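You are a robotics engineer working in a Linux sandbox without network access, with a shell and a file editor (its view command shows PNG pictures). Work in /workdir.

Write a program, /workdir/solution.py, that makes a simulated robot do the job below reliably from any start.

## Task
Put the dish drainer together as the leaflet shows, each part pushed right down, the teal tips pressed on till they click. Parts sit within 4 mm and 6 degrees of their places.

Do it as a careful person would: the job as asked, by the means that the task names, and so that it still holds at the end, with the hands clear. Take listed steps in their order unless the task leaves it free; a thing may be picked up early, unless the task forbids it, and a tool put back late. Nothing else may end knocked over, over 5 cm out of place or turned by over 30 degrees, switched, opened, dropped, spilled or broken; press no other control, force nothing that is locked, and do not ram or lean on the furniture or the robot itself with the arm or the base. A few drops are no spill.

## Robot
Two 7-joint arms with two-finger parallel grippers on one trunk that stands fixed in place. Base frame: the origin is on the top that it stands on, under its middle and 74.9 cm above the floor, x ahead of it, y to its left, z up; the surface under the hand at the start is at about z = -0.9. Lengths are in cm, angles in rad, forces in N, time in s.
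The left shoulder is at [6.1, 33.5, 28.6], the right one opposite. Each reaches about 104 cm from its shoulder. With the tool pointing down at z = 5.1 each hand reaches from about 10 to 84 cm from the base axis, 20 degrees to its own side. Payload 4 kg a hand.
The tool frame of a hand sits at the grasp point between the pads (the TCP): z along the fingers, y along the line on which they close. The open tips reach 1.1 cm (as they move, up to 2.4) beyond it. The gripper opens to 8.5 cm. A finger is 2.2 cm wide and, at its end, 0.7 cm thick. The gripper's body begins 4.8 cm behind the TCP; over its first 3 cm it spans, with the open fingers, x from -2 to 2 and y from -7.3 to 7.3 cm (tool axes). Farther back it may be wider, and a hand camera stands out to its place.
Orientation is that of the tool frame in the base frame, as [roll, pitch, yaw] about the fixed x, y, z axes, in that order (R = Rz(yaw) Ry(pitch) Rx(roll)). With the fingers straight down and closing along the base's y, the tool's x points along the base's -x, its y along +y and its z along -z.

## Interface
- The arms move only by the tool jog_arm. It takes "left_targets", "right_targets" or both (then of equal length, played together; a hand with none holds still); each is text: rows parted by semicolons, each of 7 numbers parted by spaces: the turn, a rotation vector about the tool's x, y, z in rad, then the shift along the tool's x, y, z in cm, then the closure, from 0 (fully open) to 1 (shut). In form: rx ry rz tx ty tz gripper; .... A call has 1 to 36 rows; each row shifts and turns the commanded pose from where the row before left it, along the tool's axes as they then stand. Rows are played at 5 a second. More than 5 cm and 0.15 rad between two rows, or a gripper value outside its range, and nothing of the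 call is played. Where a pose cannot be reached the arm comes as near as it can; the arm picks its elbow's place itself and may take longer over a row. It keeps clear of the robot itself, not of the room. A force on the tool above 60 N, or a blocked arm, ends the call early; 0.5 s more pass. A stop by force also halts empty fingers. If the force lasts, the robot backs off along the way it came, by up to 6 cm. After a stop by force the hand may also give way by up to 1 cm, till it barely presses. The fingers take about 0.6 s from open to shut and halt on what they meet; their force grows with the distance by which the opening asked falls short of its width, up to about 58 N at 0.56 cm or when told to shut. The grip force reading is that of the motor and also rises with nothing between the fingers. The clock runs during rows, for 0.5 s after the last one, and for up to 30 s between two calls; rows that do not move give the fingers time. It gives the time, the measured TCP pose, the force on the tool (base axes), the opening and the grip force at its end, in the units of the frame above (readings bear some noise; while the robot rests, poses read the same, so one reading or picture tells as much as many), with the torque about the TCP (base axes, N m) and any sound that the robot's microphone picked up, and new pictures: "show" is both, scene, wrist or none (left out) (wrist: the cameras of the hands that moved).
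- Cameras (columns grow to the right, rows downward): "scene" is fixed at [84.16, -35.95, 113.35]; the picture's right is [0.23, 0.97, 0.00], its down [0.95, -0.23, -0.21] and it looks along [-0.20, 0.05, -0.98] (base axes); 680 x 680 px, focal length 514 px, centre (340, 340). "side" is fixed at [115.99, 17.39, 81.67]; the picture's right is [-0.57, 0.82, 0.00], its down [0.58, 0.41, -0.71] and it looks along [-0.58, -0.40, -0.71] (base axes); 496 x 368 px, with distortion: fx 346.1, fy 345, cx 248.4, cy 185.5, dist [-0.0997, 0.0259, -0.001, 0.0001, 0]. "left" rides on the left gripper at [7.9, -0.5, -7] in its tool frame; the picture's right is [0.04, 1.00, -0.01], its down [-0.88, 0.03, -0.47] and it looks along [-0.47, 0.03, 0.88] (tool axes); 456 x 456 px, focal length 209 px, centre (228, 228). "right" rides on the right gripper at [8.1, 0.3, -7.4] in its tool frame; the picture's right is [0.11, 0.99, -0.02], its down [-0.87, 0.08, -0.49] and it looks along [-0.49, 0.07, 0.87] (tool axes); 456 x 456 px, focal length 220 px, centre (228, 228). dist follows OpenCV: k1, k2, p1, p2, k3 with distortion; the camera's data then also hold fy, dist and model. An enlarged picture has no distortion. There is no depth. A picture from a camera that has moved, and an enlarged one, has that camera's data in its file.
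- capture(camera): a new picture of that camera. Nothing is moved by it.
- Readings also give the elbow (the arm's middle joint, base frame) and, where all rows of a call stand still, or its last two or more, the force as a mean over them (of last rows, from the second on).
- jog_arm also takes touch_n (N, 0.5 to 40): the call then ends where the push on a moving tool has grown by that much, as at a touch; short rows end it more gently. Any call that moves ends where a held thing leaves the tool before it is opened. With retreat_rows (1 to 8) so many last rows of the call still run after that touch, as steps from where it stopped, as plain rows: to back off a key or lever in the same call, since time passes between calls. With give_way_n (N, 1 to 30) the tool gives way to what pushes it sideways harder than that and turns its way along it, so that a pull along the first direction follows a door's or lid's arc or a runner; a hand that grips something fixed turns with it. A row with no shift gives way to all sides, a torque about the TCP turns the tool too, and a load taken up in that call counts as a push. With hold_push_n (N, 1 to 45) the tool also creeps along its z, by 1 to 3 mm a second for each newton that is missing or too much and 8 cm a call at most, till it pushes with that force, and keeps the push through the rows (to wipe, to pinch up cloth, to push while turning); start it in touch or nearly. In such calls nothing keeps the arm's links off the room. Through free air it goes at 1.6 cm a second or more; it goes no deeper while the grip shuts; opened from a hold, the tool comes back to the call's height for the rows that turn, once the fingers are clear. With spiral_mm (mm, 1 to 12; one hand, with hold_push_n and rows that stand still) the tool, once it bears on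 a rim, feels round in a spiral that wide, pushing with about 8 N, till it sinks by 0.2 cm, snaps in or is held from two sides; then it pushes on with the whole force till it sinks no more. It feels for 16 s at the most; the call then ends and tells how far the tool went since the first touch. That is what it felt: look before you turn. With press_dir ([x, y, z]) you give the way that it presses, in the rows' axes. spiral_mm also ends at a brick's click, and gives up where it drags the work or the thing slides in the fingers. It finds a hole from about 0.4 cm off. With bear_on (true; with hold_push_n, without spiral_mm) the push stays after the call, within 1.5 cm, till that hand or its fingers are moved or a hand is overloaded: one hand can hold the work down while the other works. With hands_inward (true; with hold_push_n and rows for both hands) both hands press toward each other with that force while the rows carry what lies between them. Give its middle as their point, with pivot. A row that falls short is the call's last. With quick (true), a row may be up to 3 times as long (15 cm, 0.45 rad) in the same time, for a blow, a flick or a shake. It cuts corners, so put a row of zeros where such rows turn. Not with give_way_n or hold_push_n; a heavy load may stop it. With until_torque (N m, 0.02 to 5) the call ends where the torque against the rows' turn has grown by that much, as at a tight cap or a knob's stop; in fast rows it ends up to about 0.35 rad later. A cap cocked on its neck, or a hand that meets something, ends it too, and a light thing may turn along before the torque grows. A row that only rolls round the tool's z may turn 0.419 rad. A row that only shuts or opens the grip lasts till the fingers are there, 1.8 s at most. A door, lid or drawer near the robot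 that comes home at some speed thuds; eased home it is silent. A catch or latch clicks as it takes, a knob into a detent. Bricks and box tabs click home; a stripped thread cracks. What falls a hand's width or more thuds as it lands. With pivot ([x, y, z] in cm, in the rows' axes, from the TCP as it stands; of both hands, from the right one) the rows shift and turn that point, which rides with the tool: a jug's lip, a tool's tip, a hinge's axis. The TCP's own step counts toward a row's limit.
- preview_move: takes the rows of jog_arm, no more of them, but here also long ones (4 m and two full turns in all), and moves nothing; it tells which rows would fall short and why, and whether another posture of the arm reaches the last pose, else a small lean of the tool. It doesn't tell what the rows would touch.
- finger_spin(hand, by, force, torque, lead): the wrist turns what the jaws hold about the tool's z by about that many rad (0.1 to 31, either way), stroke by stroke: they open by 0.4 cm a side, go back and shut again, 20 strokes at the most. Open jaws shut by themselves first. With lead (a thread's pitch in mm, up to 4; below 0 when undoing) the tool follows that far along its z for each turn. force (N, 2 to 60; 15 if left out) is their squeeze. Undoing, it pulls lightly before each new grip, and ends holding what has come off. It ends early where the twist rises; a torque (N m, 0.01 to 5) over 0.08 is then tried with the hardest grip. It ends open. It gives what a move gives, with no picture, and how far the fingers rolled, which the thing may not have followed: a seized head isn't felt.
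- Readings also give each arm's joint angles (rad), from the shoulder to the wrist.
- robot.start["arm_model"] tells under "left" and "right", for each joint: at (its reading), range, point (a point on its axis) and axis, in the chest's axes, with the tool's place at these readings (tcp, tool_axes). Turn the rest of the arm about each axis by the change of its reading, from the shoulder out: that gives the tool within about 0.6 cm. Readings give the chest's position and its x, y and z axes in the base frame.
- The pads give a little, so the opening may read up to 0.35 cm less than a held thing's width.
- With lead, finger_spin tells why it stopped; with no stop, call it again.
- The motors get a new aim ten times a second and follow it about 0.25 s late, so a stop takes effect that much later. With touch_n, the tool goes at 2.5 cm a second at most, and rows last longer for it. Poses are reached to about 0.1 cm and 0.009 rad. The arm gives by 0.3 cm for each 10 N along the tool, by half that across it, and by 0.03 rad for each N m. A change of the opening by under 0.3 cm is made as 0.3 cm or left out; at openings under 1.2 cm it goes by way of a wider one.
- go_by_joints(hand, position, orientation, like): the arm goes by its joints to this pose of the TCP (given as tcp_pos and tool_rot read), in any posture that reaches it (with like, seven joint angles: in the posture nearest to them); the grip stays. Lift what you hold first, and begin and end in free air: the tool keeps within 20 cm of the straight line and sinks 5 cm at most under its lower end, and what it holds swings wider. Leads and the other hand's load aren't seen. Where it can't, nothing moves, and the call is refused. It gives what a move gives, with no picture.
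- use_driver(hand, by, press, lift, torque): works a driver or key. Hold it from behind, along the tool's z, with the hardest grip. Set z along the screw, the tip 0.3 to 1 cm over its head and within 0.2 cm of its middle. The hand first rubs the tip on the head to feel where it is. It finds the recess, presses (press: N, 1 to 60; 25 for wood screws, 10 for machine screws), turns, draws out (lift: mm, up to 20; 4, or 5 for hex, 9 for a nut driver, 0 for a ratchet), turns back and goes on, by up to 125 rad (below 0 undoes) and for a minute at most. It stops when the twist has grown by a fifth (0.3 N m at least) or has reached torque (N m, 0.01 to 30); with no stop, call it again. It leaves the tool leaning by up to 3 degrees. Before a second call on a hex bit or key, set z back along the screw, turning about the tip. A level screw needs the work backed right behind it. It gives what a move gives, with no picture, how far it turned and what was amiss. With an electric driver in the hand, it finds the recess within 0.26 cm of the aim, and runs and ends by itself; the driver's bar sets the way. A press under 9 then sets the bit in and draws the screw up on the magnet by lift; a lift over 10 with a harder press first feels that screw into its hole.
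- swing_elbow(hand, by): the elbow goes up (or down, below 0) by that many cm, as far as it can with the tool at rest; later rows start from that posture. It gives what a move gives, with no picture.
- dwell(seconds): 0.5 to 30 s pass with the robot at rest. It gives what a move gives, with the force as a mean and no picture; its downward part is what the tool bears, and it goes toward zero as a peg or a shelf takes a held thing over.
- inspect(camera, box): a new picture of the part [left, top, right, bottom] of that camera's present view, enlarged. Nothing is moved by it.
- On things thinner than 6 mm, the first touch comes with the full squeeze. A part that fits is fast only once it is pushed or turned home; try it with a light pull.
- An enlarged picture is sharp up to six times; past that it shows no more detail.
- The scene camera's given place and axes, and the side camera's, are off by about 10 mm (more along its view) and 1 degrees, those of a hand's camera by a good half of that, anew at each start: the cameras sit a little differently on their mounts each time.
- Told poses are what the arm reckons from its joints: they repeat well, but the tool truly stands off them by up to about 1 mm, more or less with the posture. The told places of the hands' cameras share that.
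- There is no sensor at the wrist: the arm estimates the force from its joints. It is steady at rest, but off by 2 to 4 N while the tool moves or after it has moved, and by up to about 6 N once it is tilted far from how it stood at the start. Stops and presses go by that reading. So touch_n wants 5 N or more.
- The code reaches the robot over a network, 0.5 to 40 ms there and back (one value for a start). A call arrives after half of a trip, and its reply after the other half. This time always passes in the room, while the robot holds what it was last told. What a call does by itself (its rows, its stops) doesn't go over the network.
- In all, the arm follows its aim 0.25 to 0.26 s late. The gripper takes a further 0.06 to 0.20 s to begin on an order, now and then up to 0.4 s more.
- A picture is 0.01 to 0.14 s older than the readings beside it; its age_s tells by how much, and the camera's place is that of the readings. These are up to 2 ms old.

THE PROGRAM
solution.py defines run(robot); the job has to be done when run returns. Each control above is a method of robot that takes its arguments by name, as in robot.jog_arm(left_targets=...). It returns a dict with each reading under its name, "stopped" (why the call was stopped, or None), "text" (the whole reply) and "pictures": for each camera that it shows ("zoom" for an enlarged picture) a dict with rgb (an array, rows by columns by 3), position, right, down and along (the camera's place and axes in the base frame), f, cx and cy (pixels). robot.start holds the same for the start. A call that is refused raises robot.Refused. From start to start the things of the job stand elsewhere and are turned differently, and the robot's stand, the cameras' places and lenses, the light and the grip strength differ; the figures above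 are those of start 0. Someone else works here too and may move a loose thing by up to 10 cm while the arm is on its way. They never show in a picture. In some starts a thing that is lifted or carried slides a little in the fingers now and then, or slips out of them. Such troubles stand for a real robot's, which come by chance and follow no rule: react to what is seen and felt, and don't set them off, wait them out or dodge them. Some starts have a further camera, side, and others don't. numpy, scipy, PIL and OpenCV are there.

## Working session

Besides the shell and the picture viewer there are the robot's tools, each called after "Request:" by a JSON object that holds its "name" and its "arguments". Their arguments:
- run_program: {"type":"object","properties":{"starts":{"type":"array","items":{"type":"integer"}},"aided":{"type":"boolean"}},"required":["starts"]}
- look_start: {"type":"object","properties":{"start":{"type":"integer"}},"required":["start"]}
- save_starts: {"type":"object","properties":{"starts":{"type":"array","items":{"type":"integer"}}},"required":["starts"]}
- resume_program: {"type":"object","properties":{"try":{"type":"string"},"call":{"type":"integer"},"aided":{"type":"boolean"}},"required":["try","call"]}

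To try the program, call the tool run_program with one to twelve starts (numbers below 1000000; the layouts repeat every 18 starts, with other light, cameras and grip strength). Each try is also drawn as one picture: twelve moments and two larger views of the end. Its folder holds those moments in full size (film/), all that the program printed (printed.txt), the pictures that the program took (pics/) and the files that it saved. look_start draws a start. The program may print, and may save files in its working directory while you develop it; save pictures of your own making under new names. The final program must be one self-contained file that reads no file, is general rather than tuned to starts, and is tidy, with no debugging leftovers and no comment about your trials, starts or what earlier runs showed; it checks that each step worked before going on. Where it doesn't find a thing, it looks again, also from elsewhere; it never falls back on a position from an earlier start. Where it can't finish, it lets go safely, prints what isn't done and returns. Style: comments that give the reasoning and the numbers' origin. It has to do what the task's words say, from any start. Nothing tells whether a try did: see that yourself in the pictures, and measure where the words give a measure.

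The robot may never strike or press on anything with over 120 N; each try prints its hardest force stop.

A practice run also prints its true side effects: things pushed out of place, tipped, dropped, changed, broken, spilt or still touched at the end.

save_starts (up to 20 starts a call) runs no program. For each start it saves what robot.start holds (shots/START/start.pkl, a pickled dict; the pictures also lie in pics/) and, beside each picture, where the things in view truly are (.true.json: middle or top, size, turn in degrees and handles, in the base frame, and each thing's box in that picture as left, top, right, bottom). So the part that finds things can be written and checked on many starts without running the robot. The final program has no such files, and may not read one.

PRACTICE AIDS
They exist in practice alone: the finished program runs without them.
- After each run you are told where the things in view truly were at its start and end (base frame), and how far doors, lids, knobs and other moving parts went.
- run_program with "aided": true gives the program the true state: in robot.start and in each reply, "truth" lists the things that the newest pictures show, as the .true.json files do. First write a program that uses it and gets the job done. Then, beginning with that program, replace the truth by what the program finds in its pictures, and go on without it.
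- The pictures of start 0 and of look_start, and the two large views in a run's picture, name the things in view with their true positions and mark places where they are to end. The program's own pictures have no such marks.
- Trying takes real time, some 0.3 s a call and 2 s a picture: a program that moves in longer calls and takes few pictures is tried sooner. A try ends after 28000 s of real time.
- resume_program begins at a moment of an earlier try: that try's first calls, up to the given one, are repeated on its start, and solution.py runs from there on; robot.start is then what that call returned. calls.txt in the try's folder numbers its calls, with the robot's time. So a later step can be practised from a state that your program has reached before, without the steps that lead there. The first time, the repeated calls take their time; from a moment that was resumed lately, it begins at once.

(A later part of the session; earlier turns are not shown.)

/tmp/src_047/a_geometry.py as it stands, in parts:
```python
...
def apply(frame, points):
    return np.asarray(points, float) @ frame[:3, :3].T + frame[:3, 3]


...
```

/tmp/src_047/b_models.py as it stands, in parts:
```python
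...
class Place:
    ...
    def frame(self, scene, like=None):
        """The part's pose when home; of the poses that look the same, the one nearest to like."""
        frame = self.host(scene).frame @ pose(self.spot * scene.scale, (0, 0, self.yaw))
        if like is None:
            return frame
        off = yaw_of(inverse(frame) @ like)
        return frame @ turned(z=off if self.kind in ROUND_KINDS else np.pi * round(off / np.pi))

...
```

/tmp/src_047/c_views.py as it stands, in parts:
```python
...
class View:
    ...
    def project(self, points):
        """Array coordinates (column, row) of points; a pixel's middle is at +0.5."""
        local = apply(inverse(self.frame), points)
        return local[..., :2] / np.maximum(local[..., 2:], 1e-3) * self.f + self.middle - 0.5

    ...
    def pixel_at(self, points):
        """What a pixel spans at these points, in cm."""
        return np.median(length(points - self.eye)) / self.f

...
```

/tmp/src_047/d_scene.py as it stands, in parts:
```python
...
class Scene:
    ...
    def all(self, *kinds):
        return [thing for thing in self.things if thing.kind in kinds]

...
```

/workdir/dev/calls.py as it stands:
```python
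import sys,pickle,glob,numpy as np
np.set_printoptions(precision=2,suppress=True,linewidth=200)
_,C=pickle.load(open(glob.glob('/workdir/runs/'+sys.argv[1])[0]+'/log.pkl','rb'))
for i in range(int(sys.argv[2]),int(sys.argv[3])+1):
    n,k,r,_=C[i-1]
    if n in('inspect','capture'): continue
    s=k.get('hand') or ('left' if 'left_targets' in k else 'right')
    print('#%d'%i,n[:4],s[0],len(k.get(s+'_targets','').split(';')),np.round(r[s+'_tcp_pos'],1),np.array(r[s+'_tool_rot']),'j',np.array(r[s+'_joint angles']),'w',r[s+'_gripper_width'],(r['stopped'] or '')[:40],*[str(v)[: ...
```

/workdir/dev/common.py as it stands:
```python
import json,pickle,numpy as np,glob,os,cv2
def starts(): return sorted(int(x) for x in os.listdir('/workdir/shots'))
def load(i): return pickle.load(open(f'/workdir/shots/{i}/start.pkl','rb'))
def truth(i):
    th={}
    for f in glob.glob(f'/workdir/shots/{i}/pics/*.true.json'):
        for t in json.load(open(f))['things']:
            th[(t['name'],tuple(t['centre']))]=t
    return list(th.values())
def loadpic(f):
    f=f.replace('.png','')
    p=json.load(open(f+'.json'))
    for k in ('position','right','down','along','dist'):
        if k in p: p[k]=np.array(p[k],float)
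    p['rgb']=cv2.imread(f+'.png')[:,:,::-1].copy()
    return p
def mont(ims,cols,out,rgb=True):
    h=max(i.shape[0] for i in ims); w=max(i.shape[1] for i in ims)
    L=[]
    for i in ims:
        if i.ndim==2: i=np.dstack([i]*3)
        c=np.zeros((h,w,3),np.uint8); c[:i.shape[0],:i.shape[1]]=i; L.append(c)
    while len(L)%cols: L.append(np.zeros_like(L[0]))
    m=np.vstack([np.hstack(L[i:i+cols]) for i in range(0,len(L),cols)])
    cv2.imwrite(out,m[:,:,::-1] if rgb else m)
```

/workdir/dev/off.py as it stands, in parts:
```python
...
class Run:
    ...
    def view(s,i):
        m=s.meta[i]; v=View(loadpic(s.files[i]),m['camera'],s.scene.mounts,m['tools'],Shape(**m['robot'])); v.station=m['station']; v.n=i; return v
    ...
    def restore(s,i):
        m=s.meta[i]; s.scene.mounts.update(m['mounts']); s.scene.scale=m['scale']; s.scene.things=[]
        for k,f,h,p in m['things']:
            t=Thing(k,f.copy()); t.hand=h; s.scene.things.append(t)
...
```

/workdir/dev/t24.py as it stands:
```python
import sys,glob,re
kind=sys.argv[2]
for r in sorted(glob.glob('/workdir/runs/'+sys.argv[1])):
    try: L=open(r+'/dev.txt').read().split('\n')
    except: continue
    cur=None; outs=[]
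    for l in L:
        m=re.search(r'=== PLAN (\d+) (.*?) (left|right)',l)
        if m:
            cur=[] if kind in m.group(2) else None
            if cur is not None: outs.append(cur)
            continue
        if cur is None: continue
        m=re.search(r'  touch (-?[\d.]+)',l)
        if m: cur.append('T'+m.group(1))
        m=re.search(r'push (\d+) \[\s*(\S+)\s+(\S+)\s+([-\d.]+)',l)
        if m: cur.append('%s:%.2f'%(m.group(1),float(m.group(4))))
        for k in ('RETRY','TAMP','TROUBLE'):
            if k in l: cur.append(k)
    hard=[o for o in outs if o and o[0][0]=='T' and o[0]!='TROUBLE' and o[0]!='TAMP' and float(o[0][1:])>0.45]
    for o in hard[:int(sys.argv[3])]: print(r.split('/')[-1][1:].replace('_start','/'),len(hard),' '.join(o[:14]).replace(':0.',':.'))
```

Request:
{"name": "resume_program", "arguments": {"try": "047_start86", "call": 364}}

```text
start 86: the program ran to its end; ended at 2992 s after 1876 calls; force stops 0; side effects: none; picture: runs/049_start86/film.png
truly, at the start (base frame, cm): drainer base middle [55.1, 6.4, 1.0], turned 92.0 degrees; tall black hoop middle [57.3, -27.6, 5.0], turned -137.0 degrees; tall black hoop middle [69.6, -20.5, 5.0], turned 135.0 degrees; tall black hoop middle [61.6, -16.3, 5.0], turned -91.0 degrees; low teal hoop middle [68.7, -30.7, 3.3], turned 57.0 degrees; low teal hoop middle [60.0, -23.1, 3.3], turned -160.0 degrees; low teal hoop middle [67.8, -25.3, 3.3], turned 96.0 degrees; black peg middle [64.1, 36.6, 4.4], turned 18.0 degrees; black peg middle [61.8, 33.7, 4.4], turned -151.0 degrees; black peg middle [55.5, 29.2, 4.4], turned 130.0 degrees; black peg middle [52.0, 30.0, 4.4], turned 51.0 degrees; cutlery holder middle [50.1, 39.5, 4.0], turned -26.0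 degrees; black divider middle [56.7, 46.1, 5.0], turned 126.0 degrees; teal tip middle [59.9, 42.1, 0.8], turned -9.0 degrees; teal tip middle [59.0, 36.5, 0.8], turned 62.0 degrees; teal tip middle [55.0, 34.7, 0.8], turned 63.0 degrees
truly, at the end (base frame, cm): drainer base middle [55.1, 6.4, 1.0], turned 92.0 degrees; tall black hoop middle [52.5, -3.3, 5.8], turned -88.0 degrees; tall black hoop middle [52.6, -6.0, 5.8], turned 92.0 degrees; tall black hoop middle [52.4, -0.6, 5.8], turned -89.0 degrees; low teal hoop middle [52.2, 7.4, 4.1], turned 91.0 degrees; low teal hoop middle [52.2, 4.8, 4.1], turned -88.0 degrees; low teal hoop middle [52.3, 2.1, 4.1], turned 92.0 degrees; black peg middle [61.6, 0.3, 5.3], turned -24.0 degrees; black peg middle [61.5, 5.6, 5.3], turned -180.0 degrees; black peg middle [61.7, -4.9, 5.3], turned 98.0 degrees; black peg middle [61.3, 10.8, 5.3], turned 17.0 degrees; cutlery holder middle [51.9, 15.9, 4.9], turned -88.0 degrees; black divider middle [52.0, 15.9, 6.3], turned 92.0 degrees; teal tip middle [61.7, -4.9, 9.8], turned 53.0 degrees; teal tip middle [61.6, 0.3, 9.8], turned 140.0 degrees; teal tip middle [61.3, 10.8, 9.8], turned 111.0 degrees
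Trying anew, as the holder is not seen where it was.
Trying anew, as the holder is not seen where it was.
Trying anew, as the hand met something on its way down to the holder.
Trying anew, as the hand met something on its way down to the holder.
Trying anew, as the hand met something on its way down to the holder.
Trying anew, as no divider was found that can be taken.
Trying anew, as the fingers missed the tip.
The dish drainer is put together.
```

Request:
{"name": "resume_program", "arguments": {"try": "047_start88", "call": 369}}

```text
start 88: the program ran to its end; ended at 1010 s after 417 calls; force stops 0; side effects: none; picture: runs/050_start88/film.png
truly, at the start (base frame, cm): drainer base middle [44.9, 13.6, 1.1], turned 114.0 degrees; tall black hoop middle [62.6, -19.5, 5.0], turned 180.0 degrees; tall black hoop middle [72.0, -13.6, 5.0], turned -5.0 degrees; tall black hoop middle [64.5, -5.2, 5.0], turned -54.0 degrees; low teal hoop middle [68.7, -8.5, 3.4], turned -178.0 degrees; low teal hoop middle [59.8, -15.8, 3.4], turned -32.0 degrees; low teal hoop middle [55.9, -11.7, 3.4], turned 108.0 degrees; black peg middle [44.0, 42.4, 4.5], turned -155.0 degrees; black peg middle [40.5, 38.4, 4.5], turned 10.0 degrees; black peg middle [37.5, 34.7, 4.5], turned -127.0 degrees; black peg middle [33.0, 32.2, 4.5], turned 51.0 degrees; cutlery holder middle [28.3, 45.1, 4.1], turned -62.0 degrees; black divider middle [37.2, 51.9, 5.1], turned 130.0 degrees; teal tip middle [44.7, 46.0, 0.9], turned -118.0 degrees; teal tip middle [40.1, 42.4, 0.9], turned -32.0 degrees; teal tip middle [34.4, 42.1, 0.9], turned 151.0 degrees
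truly, at the end (base frame, cm): drainer base middle [44.8, 13.5, 1.1], turned 114.0 degrees; tall black hoop middle [46.0, 3.8, 5.9], turned 113.0 degrees; tall black hoop middle [47.0, 1.3, 5.9], turned -66.0 degrees; tall black hoop middle [44.9, 6.2, 5.9], turned -67.0 degrees; low teal hoop middle [42.8, 11.0, 4.2], turned 113.0 degrees; low teal hoop middle [43.8, 8.6, 4.2], turned -67.0 degrees; low teal hoop middle [41.7, 13.4, 4.2], turned 114.0 degrees; black peg middle [55.0, 5.7, 5.3], turned 154.0 degrees; black peg middle [48.8, 19.9, 5.3], turned -28.0 degrees; black peg middle [50.9, 15.1, 5.3], turned -149.0 degrees; black peg middle [52.9, 10.4, 5.3], turned 29.0 degrees; cutlery holder middle [38.3, 21.1, 4.9], turned -66.0 degrees; black divider middle [38.3, 21.1, 6.3], turned 114.0 degrees; teal tip middle [52.8, 10.4, 9.8], turned -140.0 degrees; teal tip middle [55.0, 5.8, 9.8], turned -38.0 degrees; teal tip middle [50.9, 15.2, 9.8], turned -156.0 degrees
Trying anew, as the tip is no longer where it was.
The dish drainer is put together.
```

```bash
cd /workdir; grep -v "jog_arm" runs/049_start86/dev.txt | head -42 | cut -c1-130; echo; python3 dev/t24.py '050*' divider 1
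```

```text
   0.0 #0 === PLAN 7 divider left cost 0.3 at [56.711 45.993 -0.064] lean 0.01 0.00 open 2.0 [0.    0.    1.038]
 491.8 #3   lookout 1 [32.889 -1.874 32.   ]
 502.4 #6 pre-grasp 0.89 135 [-0.032 -0.027  0.   ] [ 0.003 -0.004 -0.001]
 504.4 #10 pre-grasp 0.89 150 [-0.008 -0.001 -0.   ] [ 0.001 -0.002  0.001]
 508.9 #13 gripped 0.36 of 0.38 [-0.7, -1.4, 2.5] [-0.003 -0.059 -0.003]
 514.9 #20   sight 2 0.36 holder 0.99/383 base 0.85/347 divider 0.82/207 [-0.06 -0.01 -0.08] [-0.001  0.008 -0.008]
 518.0 #23   sight 2 0.36 holder 0.96/428 base 0.88/367 divider 0.77/186 [0.01 0.01 0.03] [-0.002  0.003  0.   ]
 522.7 #26   touch 7.56 [ 0.109 -0.034  7.563] [-0.3, -1.7, 0.9]
 524.3 #27   push 7 [0.029 0.026 7.553] [0.6, -2.1, 7.2] 0.36 [-0.005 -0.007  0.002]
 525.8 #28   push 14 [ 0.039 -0.004  7.543] [-0.1, -1.9, 13.2] 0.36 [-0.    -0.005  0.001]
 527.4 #29   push 21 [ 0.029 -0.004  7.363] [-0.1, -2.8, 21.1] 0.36 [-0.005 -0.004  0.001]
 528.9 #30   push 28 [ 0.059 -0.024  7.193] [0.2, -2.4, 27.6] 0.36 [-0.001 -0.002  0.001]
 530.4 #31   push 35 [ 0.049 -0.004  7.183] [0.2, -3.9, 34.2] 0.4 [-0.001 -0.004  0.002]
 532.0 #32   push 42 [ 0.029 -0.034  7.173] [-0.2, -2.8, 42.7] 0.36 [ 0.    -0.006  0.002]
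 533.5 #33   push 44 [ 0.019 -0.034  7.163] [0.1, -2.8, 42.7] 0.36 [ 0.    -0.006  0.002]
 535.0 #34   ease 0.0 [ 0.039 -0.024  7.173] [-0.1, -2.3, 5.4]
 535.0 #34   RETRY
 536.9 #38   sight 2 0.36 holder 0.80/425 base 0.85/367 divider 0.75/218 [0.01 0.02 0.08] [ 0.002 -0.001  0.001]
 539.2 #41   sight 2 0.36 holder 0.77/423 base 0.85/353 divider 0.73/213 [-0.02  0.01 -0.02] [ 0.005  0.001 -0.005]
 544.7 #44   touch 7.81 [-0.047  0.097  7.82 ] [2.2, -1.1, 3.9]
 546.3 #45   push 7 [-0.037  0.137  7.8  ] [3.7, -1.2, 7.1] 0.4 [-0.005 -0.005 -0.003]
 547.8 #46   push 14 [0.003 0.207 7.76 ] [3.3, 0.4, 13.7] 0.4 [-0.004 -0.01  -0.005]
 549.4 #47   push 21 [0.003 0.237 7.72 ] [3.4, 1.3, 20.4] 0.4 [-0.005 -0.008 -0.008]
 550.9 #48   push 28 [0.003 0.267 7.7  ] [3.6, 2.5, 28.5] 0.4 [-0.003 -0.009 -0.007]
 552.4 #49   push 35 [-0.077  0.707  7.24 ] [2.4, 6.3, 26.2] 0.4 [ 0.017 -0.009  0.004]
 554.0 #50   push 34 [-0.037  0.717  7.21 ] [0.5, 7.7, 34.0] 0.4 [ 0.014 -0.007  0.005]
 555.5 #51   push 41 [0.023 0.767 7.18 ] [0.5, 8.8, 42.3] 0.36 [ 0.009 -0.003  0.002]
 557.0 #52   push 44 [0.003 0.807 7.16 ] [0.4, 8.3, 43.7] 0.36 [ 0.005 -0.005  0.002]
 558.6 #53   ease 0.0 [-0.017  0.347  7.27 ] [1.7, 3.9, 4.6]
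 558.6 #53   RETRY
 561.2 #57   sight 2 0.36 holder 0.62/473 base 0.88/306 divider 0.68/215 [ 0.03  0.01 -0.09] [-0.005  0.001 -0.   ]
 566.3 #60   touch 7.13 [0.114 0.067 7.127] [1.5, 0.2, 2.3]
 567.8 #61   push 7 [0.114 0.087 7.107] [2.1, 1.2, 8.6] 0.36 [-0.004 -0.004  0.001]
 569.3 #62   push 14 [0.094 0.077 7.107] [1.9, 0.9, 14.2] 0.36 [-0.003 -0.006  0.001]
 570.9 #63   push 21 [0.114 0.127 7.087] [1.9, 2.0, 20.6] 0.4 [-0.004 -0.006  0.003]
 572.4 #64   push 28 [0.084 0.187 7.087] [1.6, 2.0, 27.2] 0.4 [-0.006 -0.008  0.004]
 574.0 #65   push 35 [0.084 0.267 7.077] [1.5, 3.1, 35.2] 0.4 [-0.008 -0.004  0.005]
 575.5 #66   push 42 [0.124 0.387 6.997] [1.4, 4.8, 41.4] 0.4 [-0.006 -0.002  0.007]
 577.0 #67   push 44 [0.144 0.437 6.957] [1.4, 6.2, 43.2] 0.36 [-0.002 -0.     0.004]
 578.5 #68   ease 0.0 [0.064 0.227 7.057] [2.5, 2.2, 5.5]
 578.5 #68   RETRY
 580.4 #72   sight 2 0.36 holder 0.14/456 base 0.89/301 divider 0.64/224 [-0.04 -0.01 -0.04] [-0.001  0.021  0.004]

50/88 1 T7.24 7:7.24 14:7.23 21:7.09 28:6.99 34:6.88 36:5.70 35:4.81 37:3.85 35:2.89 36:1.97 36:1.11 35:.19 35:.10
```

```bash
cd /workdir; cat dev/see2.py | head -30; grep -v -e "jog_arm" -e " push " -e " fallen " -e lookout -e "pre-grasp" runs/049_start86/dev.txt | awk 'NR>18' | head -60 | cut -c1-130
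```

```text
import sys; sys.path.insert(0,'/workdir/dev')
from off import *
r=Run(sys.argv[1]); ims=[]
for c in sys.argv[2:]:
  for v in r.views(int(c),int(c)):
    r.restore(v.n); ims.append(overlay(r.scene,v,None,1.2))
mont(ims,min(4,len(ims)),'/tmp/m.png')
 606.1 #101 SEARCH [51.54, 15.09] 17 20
 606.1 #101   missing {}
 629.3 #109   sight 2 0.36 holder 0.29/381 base 0.72/349 divider 0.54/202 [-0.05 -0.02 -0.01] [ 0.001 -0.004  0.003]
 641.6 #112   SPOT left [23.141 40.33  -0.588] 0.7
 648.8 #115   set down 6.470548474495596
 655.1 #120 TROUBLE the holder is not seen where it was
 670.5 #145 SEARCH [28.49, 42.638] 42 20
 670.5 #145   gone? divider 0.32 885 [28.49  42.638  7.155]
 670.5 #145    guesses divider [0.81 0.81 0.81 0.81 0.78 0.59 0.56 0.56 0.53 0.53]
 696.2 #170 SEARCH [54.373, 37.74] 62 20
 696.2 #170   gone? peg 0.12 347 [52.025 29.971 -0.067]
 696.2 #170    guesses divider [0.87 0.87 0.87 0.87 0.85 0.85 0.84 0.84 0.83 0.83]
 696.2 #170    guesses peg [0.86 0.86 0.85 0.85 0.85 0.85 0.84 0.84 0.83 0.82]
 733.6 #195 SEARCH [55.141, 6.33] 82 20
 733.6 #195   gone? holder 0.14 1775 [51.53  15.575  1.563]
 733.6 #195    guesses holder []
 733.6 #195    guesses divider [0.65 0.65 0.65 0.64 0.64 0.64 0.64 0.64 0.64 0.64]
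 733.6 #195    guesses peg [0.75 0.73 0.73 0.73 0.72 0.71 0.71 0.71 0.71 0.7 ]
 782.0 #221 SEARCH [45.55, -0.809] 102 20
 782.0 #221    guesses holder []
 782.0 #221    guesses divider [0.71 0.7  0.7  0.7  0.69 0.68 0.68 0.67 0.66 0.66]
 782.0 #221    guesses peg [0.79 0.77 0.77 0.76 0.66 0.65 0.65 0.65 0.65 0.65]
 828.3 #247 SEARCH [41.49, 65.154] 122 20
 828.3 #247    guesses holder [0.5  0.47 0.46 0.44 0.39 0.37]
 828.3 #247    guesses divider [0.77 0.76 0.76 0.76 0.72 0.72 0.72 0.72 0.72 0.72]
 828.3 #247    guesses peg [0.76 0.75 0.74 0.74 0.72 0.7  0.7  0.69 0.68 0.67]
 828.3 #247   FOUND holder 0.64 478 [29.521 43.238 -0.113] up [ 0. -0.  1.]
 873.8 #272 SEARCH [22.0, 65.154] 142 20
 873.8 #272    guesses divider [0.72 0.72 0.72 0.72 0.7  0.7  0.7  0.7  0.7  0.69]
 873.8 #272    guesses peg [0.71 0.7  0.7  0.7  0.7  0.69 0.69 0.69 0.69 0.69]
 908.9 #297 SEARCH [22.0, 20.121] 162 20
 908.9 #297    guesses divider [0.64 0.63 0.62 0.62 0.62 0.62 0.62 0.61 0.58 0.57]
 908.9 #297    guesses peg [0.63 0.62 0.61 0.6  0.58 0.58 0.57 0.57 0.57 0.56]
 942.4 #322 SEARCH [41.49, 20.121] 182 20
 942.4 #322    guesses divider [0.7  0.68 0.67 0.67 0.63 0.63 0.63 0.62 0.62 0.62]
 942.4 #322    guesses peg [0.82 0.78 0.77 0.76 0.76 0.76 0.74 0.73 0.69 0.64]
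 942.4 #322   FOUND peg 0.98 376 [53.232 32.866  0.398] up [0.    0.986 0.168]
 988.5 #348 SEARCH [64.2, -23.581] 202 20
 988.5 #348    guesses divider [0.81 0.8  0.8  0.8  0.8  0.79 0.78 0.78 0.76 0.75]
1024.2 #374 SEARCH [76, 39] 222 20
1024.2 #374    guesses divider [0.73 0.72 0.71 0.71 0.65 0.65 0.65 0.64 0.64 0.63]
1054.0 #399 SEARCH [76, 65] 242 20
1054.0 #399    guesses divider [0.78 0.76 0.74 0.74 0.74 0.73 0.73 0.73 0.7  0.69]
1087.9 #425 SEARCH [24, -13] 262 20
1087.9 #425    guesses divider [0.63 0.63 0.63 0.62 0.55 0.55 0.55 0.54 0.53 0.52]
1122.0 #451 SEARCH [76, 13] 282 20
1122.0 #451    guesses divider [0.77 0.77 0.77 0.76 0.75 0.75 0.75 0.74 0.74 0.74]
1154.1 #477 SEARCH [50, -13] 302 20
1154.1 #477    guesses divider [0.66 0.66 0.65 0.65 0.65 0.65 0.65 0.65 0.64 0.64]
1195.9 #502 SEARCH [76, -13] 322 20
1195.9 #502    guesses divider [0.78 0.78 0.78 0.78 0.78 0.77 0.76 0.76 0.76 0.76]
1224.9 #527 SEARCH [24, -39] 342 20
1224.9 #527    guesses divider [0.7  0.7  0.7  0.7  0.69 0.69 0.69 0.69 0.67 0.66]
1250.4 #552 SEARCH [50, -39] 362 20
1250.4 #552    guesses divider [0.53 0.53 0.51 0.5  0.47 0.47 0.46 0.46 0.44 0.41]
1276.7 #577 SEARCH [52.812, -24.465] 382 20
1276.7 #577    guesses divider [0.73 0.73 0.72 0.72 0.68 0.67 0.66 0.66 0.62 0.62]
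1313.2 #602 SEARCH [76, -39] 402 20
1313.2 #602    guesses divider [0.78 0.78 0.78 0.78 0.78 0.78 0.78 0.77 0.75 0.74]
1337.5 #627 SEARCH [24, -65] 422 20
```

```bash
cd /workdir/dev; sed -n 1,80p off.py | cut -c1-200; python3 calls.py 047_start86 378 400 | cut -c1-160
```

```text
from common import *
import time,sys
for _f in sorted(glob.glob('/workdir/src/[a-z]_*.py')): exec(compile(open(_f).read(),_f,'exec'))
np.set_printoptions(precision=3,suppress=True,linewidth=200,legacy='1.25')
def D(*a): print(*a)
NAMES={'drainer base':'base','tall black hoop':'tall hoop','low teal hoop':'low hoop','cutlery holder':'holder','black peg':'peg','teal tip':'tip','black divider':'divider'}
def true_things(T):
    return [Thing(NAMES[t['name']],pose(t['centre'][:2]+[t['foot_top_z'][0]],(0,0,np.radians(t['yaw']+90*('hoop' in t['name']))))) for t in T if t['name'] in NAMES]
class Run:
    def __init__(s,d):
        s.d=d=glob.glob('/workdir/runs/'+d)[0]; s.meta,s.calls=pickle.load(open(d+'/log.pkl','rb'))
        s.files=sorted(glob.glob(d+'/pics/*_zoom.png'),key=lambda f:int(os.path.basename(f).split('_')[0])); s.start=int(d.split('start')[1].split('_')[0])
        s.scene=Scene()
        L=[i for i in starts() if i%18==s.start%18][0]; s.T=sorted(truth(L),key=lambda t:t['name']!='drainer base')
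    def view(s,i):
        m=s.meta[i]; v=View(loadpic(s.files[i]),m['camera'],s.scene.mounts,m['tools'],Shape(**m['robot'])); v.station=m['station']; v.n=i; return v
    def views(s,c0,c1): return [s.view(i) for i,m in enumerate(s.meta) if c0<=m['call']<=c1]
    def restore(s,i):
        m=s.meta[i]; s.scene.mounts.update(m['mounts']); s.scene.scale=m['scale']; s.scene.things=[]
        for k,f,h,p in m['things']:
            t=Thing(k,f.copy()); t.hand=h; s.scene.things.append(t)
def overlay(sc,v,things=None,gain=1.):
    im=np.clip(v.rgb*gain,0,255).astype(np.uint8)
    for t in sc.things if things is None else things:
        e=sc.edges(t,v)
        if len(e):
            o,c=e.measure(.15)
            for p,oo,cc in zip(v.project(e.place),o,c): cv2.circle(im,(int(p[0]*16),int(p[1]*16)),10,(0,255,0) if cc>.4 and abs(oo)<max(.06,.8*v.pixel_at(e.place)) else (255,0,0),-1,cv2.LINE_AA,4)
    cv2.putText(im,f'{v.n} {v.camera}',(3,14),0,.5,(255,255,0),1)
    return cv2.resize(im,(456,456*im.shape[0]//im.shape[1]),interpolation=cv2.INTER_AREA)
#381 jog_ l 4 [51.9 15.8 19. ] [-3.14  0.01 -1.55] j [-0.06  0.64 -0.7   1.51  0.44  1.15  0.83] w 0.36 
#384 jog_ l 1 [51.9 15.8 19. ] [-3.14  0.01 -1.55] j [-0.06  0.64 -0.7   1.51  0.44  1.15  0.83] w 0.36 
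#385 jog_ l 31 [52.  15.8 18.8] [-3.14  0.01 -1.55] j [-0.06  0.64 -0.7   1.51  0.44  1.15  0.82] w 0.36 stopped in row 4 (left hand): the force 
#386 jog_ l 31 [52.  15.8 18.8] [-3.14  0.01 -1.55] j [-0.06  0.64 -0.69  1.51  0.44  1.15  0.83] w 0.36 stopped in row 4 (left hand): the force 
#387 jog_ l 5 [52.  15.8 18.8] [-3.14  0.   -1.55] j [-0.06  0.64 -0.7   1.51  0.44  1.15  0.83] w 0.36 
#388 jog_ l 5 [51.9 15.8 18.8] [-3.14  0.   -1.55] j [-0.06  0.64 -0.7   1.52  0.44  1.14  0.83] w 0.36 
#389 jog_ l 5 [51.9 15.8 18.6] [-3.14  0.   -1.55] j [-0.06  0.64 -0.7   1.52  0.44  1.14  0.83] w 0.36 
#390 jog_ l 5 [51.9 15.8 18.5] [-3.14  0.   -1.55] j [-0.06  0.64 -0.69  1.52  0.44  1.13  0.83] w 0.36 
#391 jog_ l 5 [51.9 15.8 18.4] [-3.14  0.01 -1.55] j [-0.06  0.65 -0.69  1.52  0.44  1.13  0.82] w 0.36 
#392 jog_ l 5 [51.9 15.8 18.4] [-3.14  0.   -1.55] j [-0.06  0.64 -0.69  1.52  0.44  1.14  0.83] w 0.36 
#393 jog_ l 2 [51.9 15.9 18.9] [ 3.14  0.01 -1.55] j [-0.06  0.64 -0.69  1.51  0.44  1.15  0.83] w 0.36 
#394 jog_ l 2 [51.9 15.8 19.1] [ 3.14  0.   -1.55] j [-0.06  0.64 -0.69  1.51  0.43  1.15  0.83] w 0.36 
#397 jog_ l 2 [52.2 16.2 19.3] [ 3.11 -0.02 -1.55] j [-0.09  0.65 -0.71  1.48  0.41  1.18  0.87] w 0.36 
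#400 jog_ l 1 [52.1 16.1 19.6] [ 3.12 -0.07 -1.55] j [-0.13  0.64 -0.73  1.5   0.38  1.15  0.9 ] w 0.36 
```

```bash
cd /workdir/dev; python3 see2.py 047_start86 382 383 395 396
```

```text
(no output)
```

View /tmp/m.png

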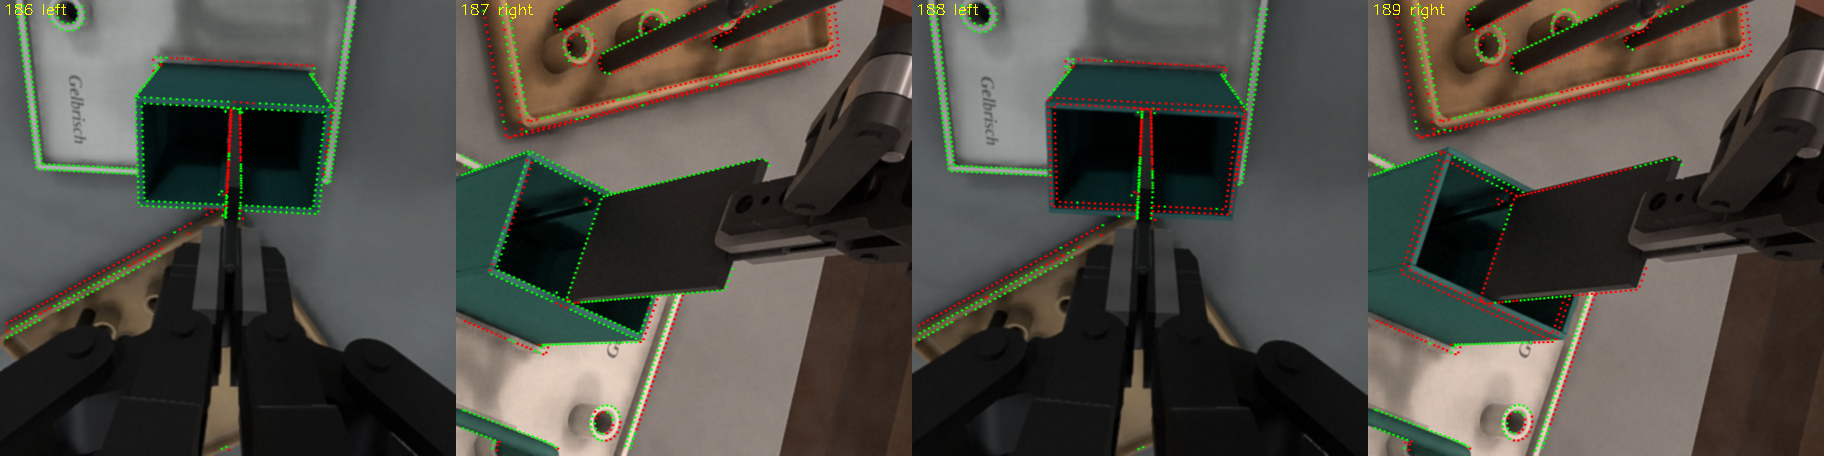

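```bash
cd /workdir/dev; cat > t25.py <<'E'
from off import *
r=Run(sys.argv[1]); ims=[]
for n in sys.argv[2:]:
    v=r.view(int(n)); r.restore(v.n); h=r.scene.all('holder')[0]
    c=v.project(apply(h.frame,np.array([[0,0,8.0]])))[0]; half=int(4.2/v.pixel_at(h.frame[None,:3,3]+[0,0,8])[0])
    im=cv2.getRectSubPix(np.ascontiguousarray(v.rgb.astype(np.uint8)),(2*half,2*half),tuple(map(float,c)))
    im=(255*(cv2.resize(im,(600,600),interpolation=cv2.INTER_CUBIC)/255.)**.45).astype(np.uint8); ims.append(im)
cv2.imwrite('/tmp/m.png',np.hstack(ims)[...,::-1])
E
python3 t25.py 047_start86 184 185 186
```

```text
Traceback (most recent call last):
  File "/workdir/dev/t25.py", line 5, in <module>
    c=v.project(apply(h.frame,np.array([[0,0,8.0]])))[0]; half=int(4.2/v.pixel_at(h.frame[None,:3,3]+[0,0,8])[0])
                                                                       ~~~~~~~~~~~~~~~~~~~~~~~~~~~~~~~~~~~~~~^^^
IndexError: invalid index to scalar variable.
```

View /tmp/m.png

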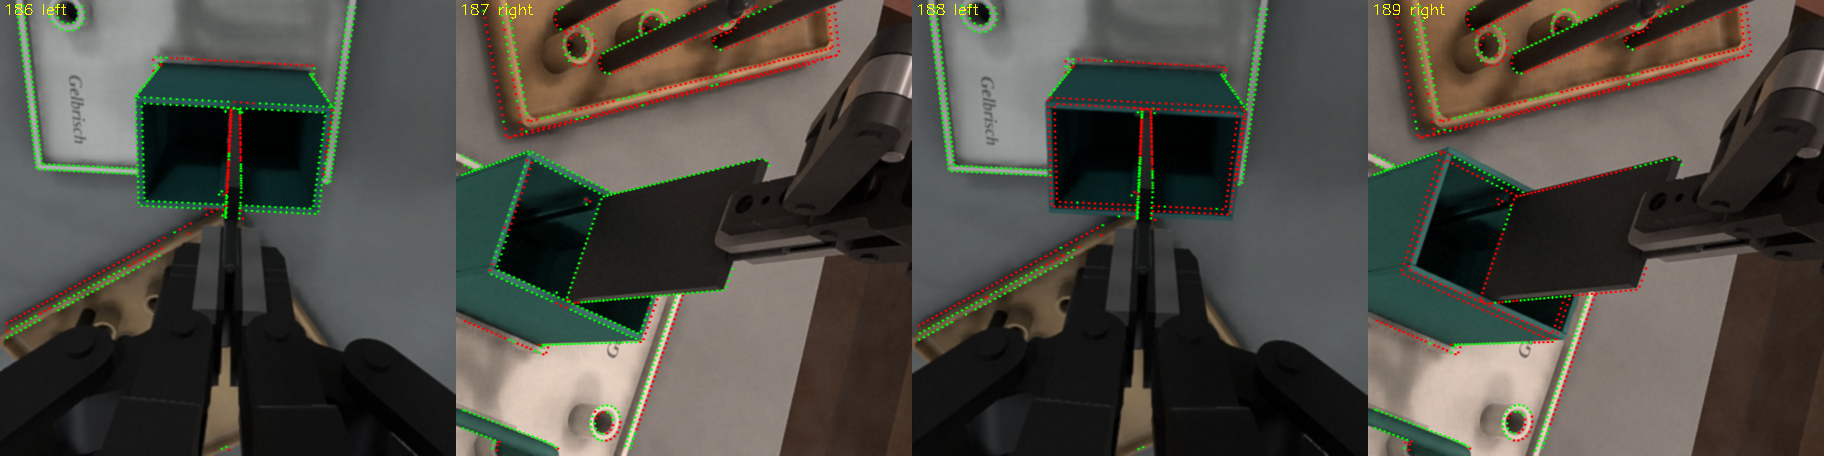

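```bash
cd /workdir/dev; sed -i 's/+\[0,0,8\])\[0\])/+[0,0,8]))/' t25.py; python3 t25.py 047_start86 184 185 186; python3 t24.py '049*' divider 9 | cut -c1-200; grep -n "PLAN 6\|PLAN 7\|TAMP\|TROUBLE\|CHECK.*\(divider\|holder\)\|STRAI" ../runs/049_start86/dev.txt | cut -c1-140 | head -30
```

```text
49/86 1 T7.56 7:7.55 14:7.54 21:7.36 28:7.19 35:7.18 42:7.17 44:7.16 RETRY T7.81 7:7.80 14:7.76 21:7.72 28:7.70
1:   0.0 #0 === PLAN 7 divider left cost 0.3 at [56.711 45.993 -0.064] lean 0.01 0.00 open 2.0 [0.    0.    1.038]
49: 580.4 #72 TROUBLE the holder is not seen where it was
58: 655.1 #120 TROUBLE the holder is not seen where it was
427:1421.9 #702 === PLAN 6 holder left cost 3.3 at [29.521 43.238 -0.113] lean 0.00 0.00 open 7.0 [0.   0.   0.55]
433:1455.2 #711 TROUBLE the hand met something on its way down to the holder
723:2237.9 #1319 === PLAN 6 holder left cost 3.7 at [29.68  43.082 -0.146] lean 0.01 0.00 open 7.0 [0.   0.   1.65]
729:2274.2 #1328 TROUBLE the hand met something on its way down to the holder
743:2295.0 #1355 === PLAN 6 holder left cost 3.7 at [29.683 43.068 -0.192] lean 0.01 0.00 open 7.0 [0.   0.   0.55]
749:2326.8 #1364 TROUBLE the hand met something on its way down to the holder
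763:2350.5 #1393 === PLAN 6 holder left cost 2.7 at [29.01  42.768 -0.24 ] lean 0.48 0.47 open 7.0 [0.   0.   1.65]
780:2421.3 #1432   CHECK 0.74 0 [-0.036 -0.047 -0.085] tilt 0.003 holder base [55.141  6.334 -0.492]
781:2421.3 #1432 TROUBLE no divider was found that can be taken
785:2444.1 #1458 === TAMP 7 divider left
787:2467.4 #1465   CHECK 0.91 0 [ 0.414 -0.004  6.761] tilt 0.097 divider base [55.116  6.3   -0.541]
788:2467.4 #1465 === STRAIGHTEN 0.0971744245091924
819:2531.2 #1508   CHECK 0.59 0 [0.045 0.03  0.094] tilt 0.010 divider base [55.127  6.307 -0.538]
945:2865.0 #1781 TROUBLE the fingers missed the tip
972:2958.2 #1874   CHECK 0.46 0 [0.026 0.012 0.044] tilt 0.008 divider base [55.118  6.306 -0.601]
973:2958.2 #1874   CHECK 0.96 0 [-0.036 -0.032 -0.033] tilt 0.006 holder base [55.119  6.306 -0.602]
```

View /tmp/m.png

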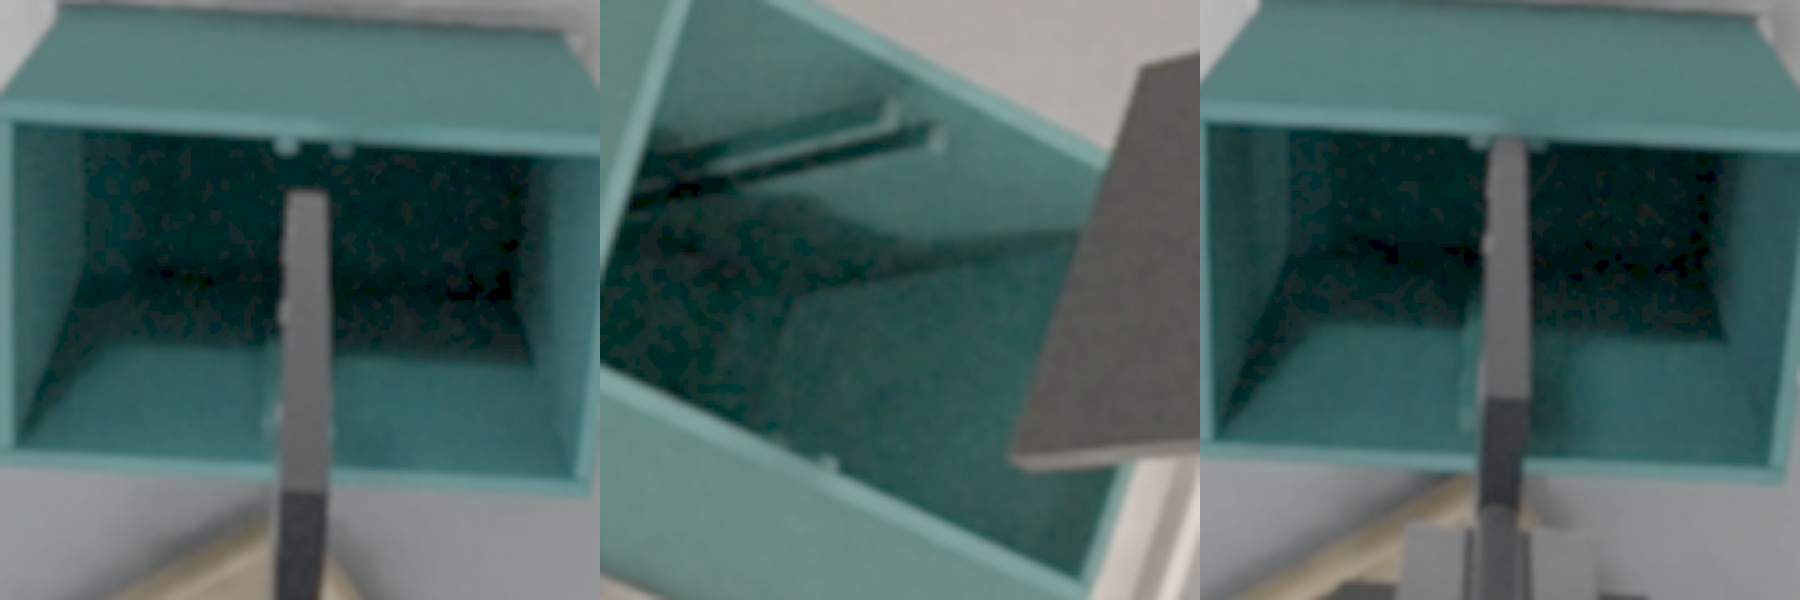

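```bash
cd /workdir; sed -n 785,819p runs/049_start86/dev.txt | grep -v jog_arm | cut -c1-110; echo; awk '/PLAN 7 divider/{f=1} /PLAN 8/{f=0} f' runs/050_start88/dev.txt | grep -v jog_arm | cut -c1-110 | tail -22
```

```text
2444.1 #1458 === TAMP 7 divider left
2458.2 #1459   lookout 1 [32.788 -1.902 32.   ]
2467.4 #1465   CHECK 0.91 0 [ 0.414 -0.004  6.761] tilt 0.097 divider base [55.116  6.3   -0.541]
2467.4 #1465 === STRAIGHTEN 0.0971744245091924
2472.2 #1466   SWING left 4.5 [-0.202  0.703 -1.018  1.438  0.6    1.332  0.702]
2474.2 #1467   swung 0.6 [ 0.103  0.529 -0.407  1.449  0.213  1.206  1.011] [-0.027 -0.021 -0.013]
2482.7 #1473   touch 6.75 [ 0.013 -0.031  6.748] [0.1, -0.6, 1.9]
2484.2 #1474   push 7 [ 0.013 -0.031  6.748] [0.6, -0.5, 6.4] 0.36 [-0.001  0.002 -0.001]
2485.8 #1475   push 14 [ 0.003 -0.031  6.748] [-0.2, -0.6, 13.2] 0.36 [ 0.    -0.001 -0.003]
2487.3 #1476   push 21 [ 0.013 -0.021  6.738] [0.8, -1.1, 20.6] 0.36 [-0.001  0.002 -0.003]
2488.8 #1477   push 28 [-0.007 -0.021  6.738] [0.1, -0.5, 27.5] 0.36 [-0.001 -0.002 -0.003]
2490.3 #1478   push 35 [ 0.013 -0.031  6.698] [-0.6, -0.3, 35.1] 0.36 [-0.001  0.002 -0.003]
2491.9 #1479   push 42 [0.043 0.009 6.638] [-1.2, 0.2, 41.2] 0.4 [-0.004  0.003  0.002]
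2493.4 #1480   push 44 [0.033 0.029 6.598] [-1.6, 0.1, 44.8] 0.4 [-0.005  0.001  0.002]
2495.0 #1481   ease 0.0 [0.033 0.029 6.608] [-0.2, -1.2, 4.9]
2506.4 #1488   touch 6.67 [ 0.126 -0.005  6.671] [0.0, -1.2, 2.9]
2507.9 #1489   push 7 [0.036 0.005 6.651] [-0.7, -1.0, 7.6] 0.0 [ 0.     0.004 -0.001]
2509.5 #1490   push 14 [0.036 0.015 6.641] [-0.8, -1.2, 13.7] 0.0 [ 0.001  0.002 -0.001]
2511.0 #1491   push 21 [0.056 0.025 6.621] [-0.8, -1.2, 21.8] 0.0 [ 0.     0.001 -0.001]
2512.5 #1492   push 28 [0.086 0.045 6.561] [-1.8, -0.3, 28.2] 0.0 [ 0.001  0.002 -0.001]
2514.1 #1493   push 35 [0.026 0.185 6.211] [-1.6, 1.0, 32.5] 0.0 [0.005 0.001 0.   ]
2515.6 #1494   push 40 [-0.064  0.405  5.221] [-1.4, 3.8, 34.0] 0.0 [0.009 0.003 0.001]
2517.1 #1495   push 42 [-0.004  0.445  4.421] [-0.9, 4.7, 34.8] 0.0 [0.009 0.008 0.003]
2518.7 #1496   push 43 [-0.024  0.505  3.441] [-0.8, 4.4, 35.2] 0.0 [0.01  0.011 0.003]
2520.2 #1497   push 43 [-0.104  0.555  2.811] [-0.3, 4.6, 34.8] 0.0 [0.01  0.011 0.005]
2521.7 #1498   push 43 [-0.124  0.535  1.811] [0.1, 4.9, 33.0] 0.0 [0.017 0.009 0.003]
2523.3 #1499   push 41 [-0.124  0.585  0.931] [-1.5, 8.0, 33.8] 0.0 [0.019 0.013 0.002]
2524.8 #1500   push 42 [-0.134  0.615 -0.009] [-2.0, 7.2, 37.0] 0.0 [0.019 0.012 0.002]
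2526.3 #1501   push 44 [-0.124  0.605 -0.019] [-3.9, 8.2, 42.7] 0.0 [0.019 0.012 0.002]
2527.9 #1502   ease 0.0 [-0.014  0.145  0.161] [-1.6, 1.9, 5.2]
2531.2 #1508   CHECK 0.59 0 [0.045 0.03  0.094] tilt 0.010 divider base [55.127  6.307 -0.538]

 548.6 #31   push 36 [ 0.    -0.018  5.699] [0.4, -1.9, 27.2] 0.35 [-0.001  0.004 -0.001]
 550.1 #32   push 35 [-0.01  -0.058  4.809] [0.1, -0.5, 28.7] 0.35 [ 0.     0.003 -0.001]
 551.6 #33   push 37 [-0.03  -0.028  3.849] [0.8, -0.5, 27.3] 0.35 [-0.001  0.004 -0.001]
 553.2 #34   push 35 [-0.02  -0.018  2.889] [0.0, -2.5, 28.2] 0.35 [-0.001  0.004 -0.001]
 554.7 #35   push 36 [-0.03  -0.028  1.969] [1.1, -0.3, 27.7] 0.35 [ 0.     0.003 -0.001]
 556.2 #36   push 36 [-0.05  -0.008  1.109] [0.8, -0.3, 27.2] 0.35 [-0.001  0.003 -0.001]
 557.7 #37   push 35 [-0.06  -0.018  0.189] [1.6, -0.4, 27.1] 0.35 [-0.     0.004  0.   ]
 559.2 #38   push 35 [-0.04  -0.018  0.099] [-0.5, 0.6, 36.9] 0.35 [ 0.     0.003 -0.001]
 560.8 #39   ease 0.0 [-0.07   0.002  0.119] [-0.2, -0.2, 4.9]
 565.9 #47   CHECK 0.65 0 [-0.027  0.033  0.172] tilt 0.010 divider base [44.825 13.53  -0.304]
 565.9 #47 === TAMP 7 divider left
 571.6 #52   CHECK 0.73 0 [-0.025 -0.002  0.053] tilt 0.006 divider base [44.874 13.477 -0.35 ]
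 580.2 #57   touch 0.07 [ 0.013 -0.033  0.067] [0.0, 0.0, 1.2]
 581.7 #58   push 7 [ 0.013 -0.033  0.057] [0.1, 0.3, 6.8] 0.0 [ 0.002 -0.005 -0.002]
 583.3 #59   push 14 [ 0.013 -0.043  0.037] [-0.3, 0.9, 15.5] 0.0 [ 0.004 -0.004 -0.002]
 584.8 #60   push 21 [ 0.023 -0.023  0.027] [1.1, -0.5, 19.3] 0.0 [-0.001  0.001 -0.002]
 586.3 #61   push 27 [ 0.013 -0.023  0.017] [1.2, -0.1, 25.7] 0.0 [ 0.    -0.003 -0.002]
 587.8 #62   push 34 [-0.027  0.017 -0.013] [0.4, 0.7, 34.3] 0.0 [-0.003  0.    -0.002]
 589.3 #63   push 41 [-0.037  0.037 -0.023] [0.7, 1.1, 38.5] 0.0 [-0.003 -0.002 -0.002]
 590.8 #64   push 44 [-0.037  0.027 -0.023] [-0.4, 1.3, 43.1] 0.0 [-0.004 -0.004 -0.002]
 592.4 #65   ease 0.0 [-0.037  0.027  0.037] [0.6, 0.6, 5.0]
 594.8 #71   CHECK 0.75 0 [0.003 0.002 0.06 ] tilt 0.003 divider base [44.888 13.501 -0.329]
```

```bash
cd /workdir/dev; python3 - <<'E'
from off import *
r=Run('049_start86'); print([(i,m['call'],m['camera'][0]) for i,m in enumerate(r.meta[:14])], len(r.meta), len(r.files))
E
python3 t25.py 049_start86 9 10 11
```

```text
[(0, 6, 'l'), (1, 7, 'l'), (2, 10, 'l'), (3, 17, 'l'), (4, 18, 'r'), (5, 19, 'l'), (6, 20, 'r'), (7, 22, 'l'), (8, 23, 'r'), (9, 37, 'l'), (10, 38, 'r'), (11, 40, 'l'), (12, 41, 'r'), (13, 56, 'l')] 1214 1215
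```

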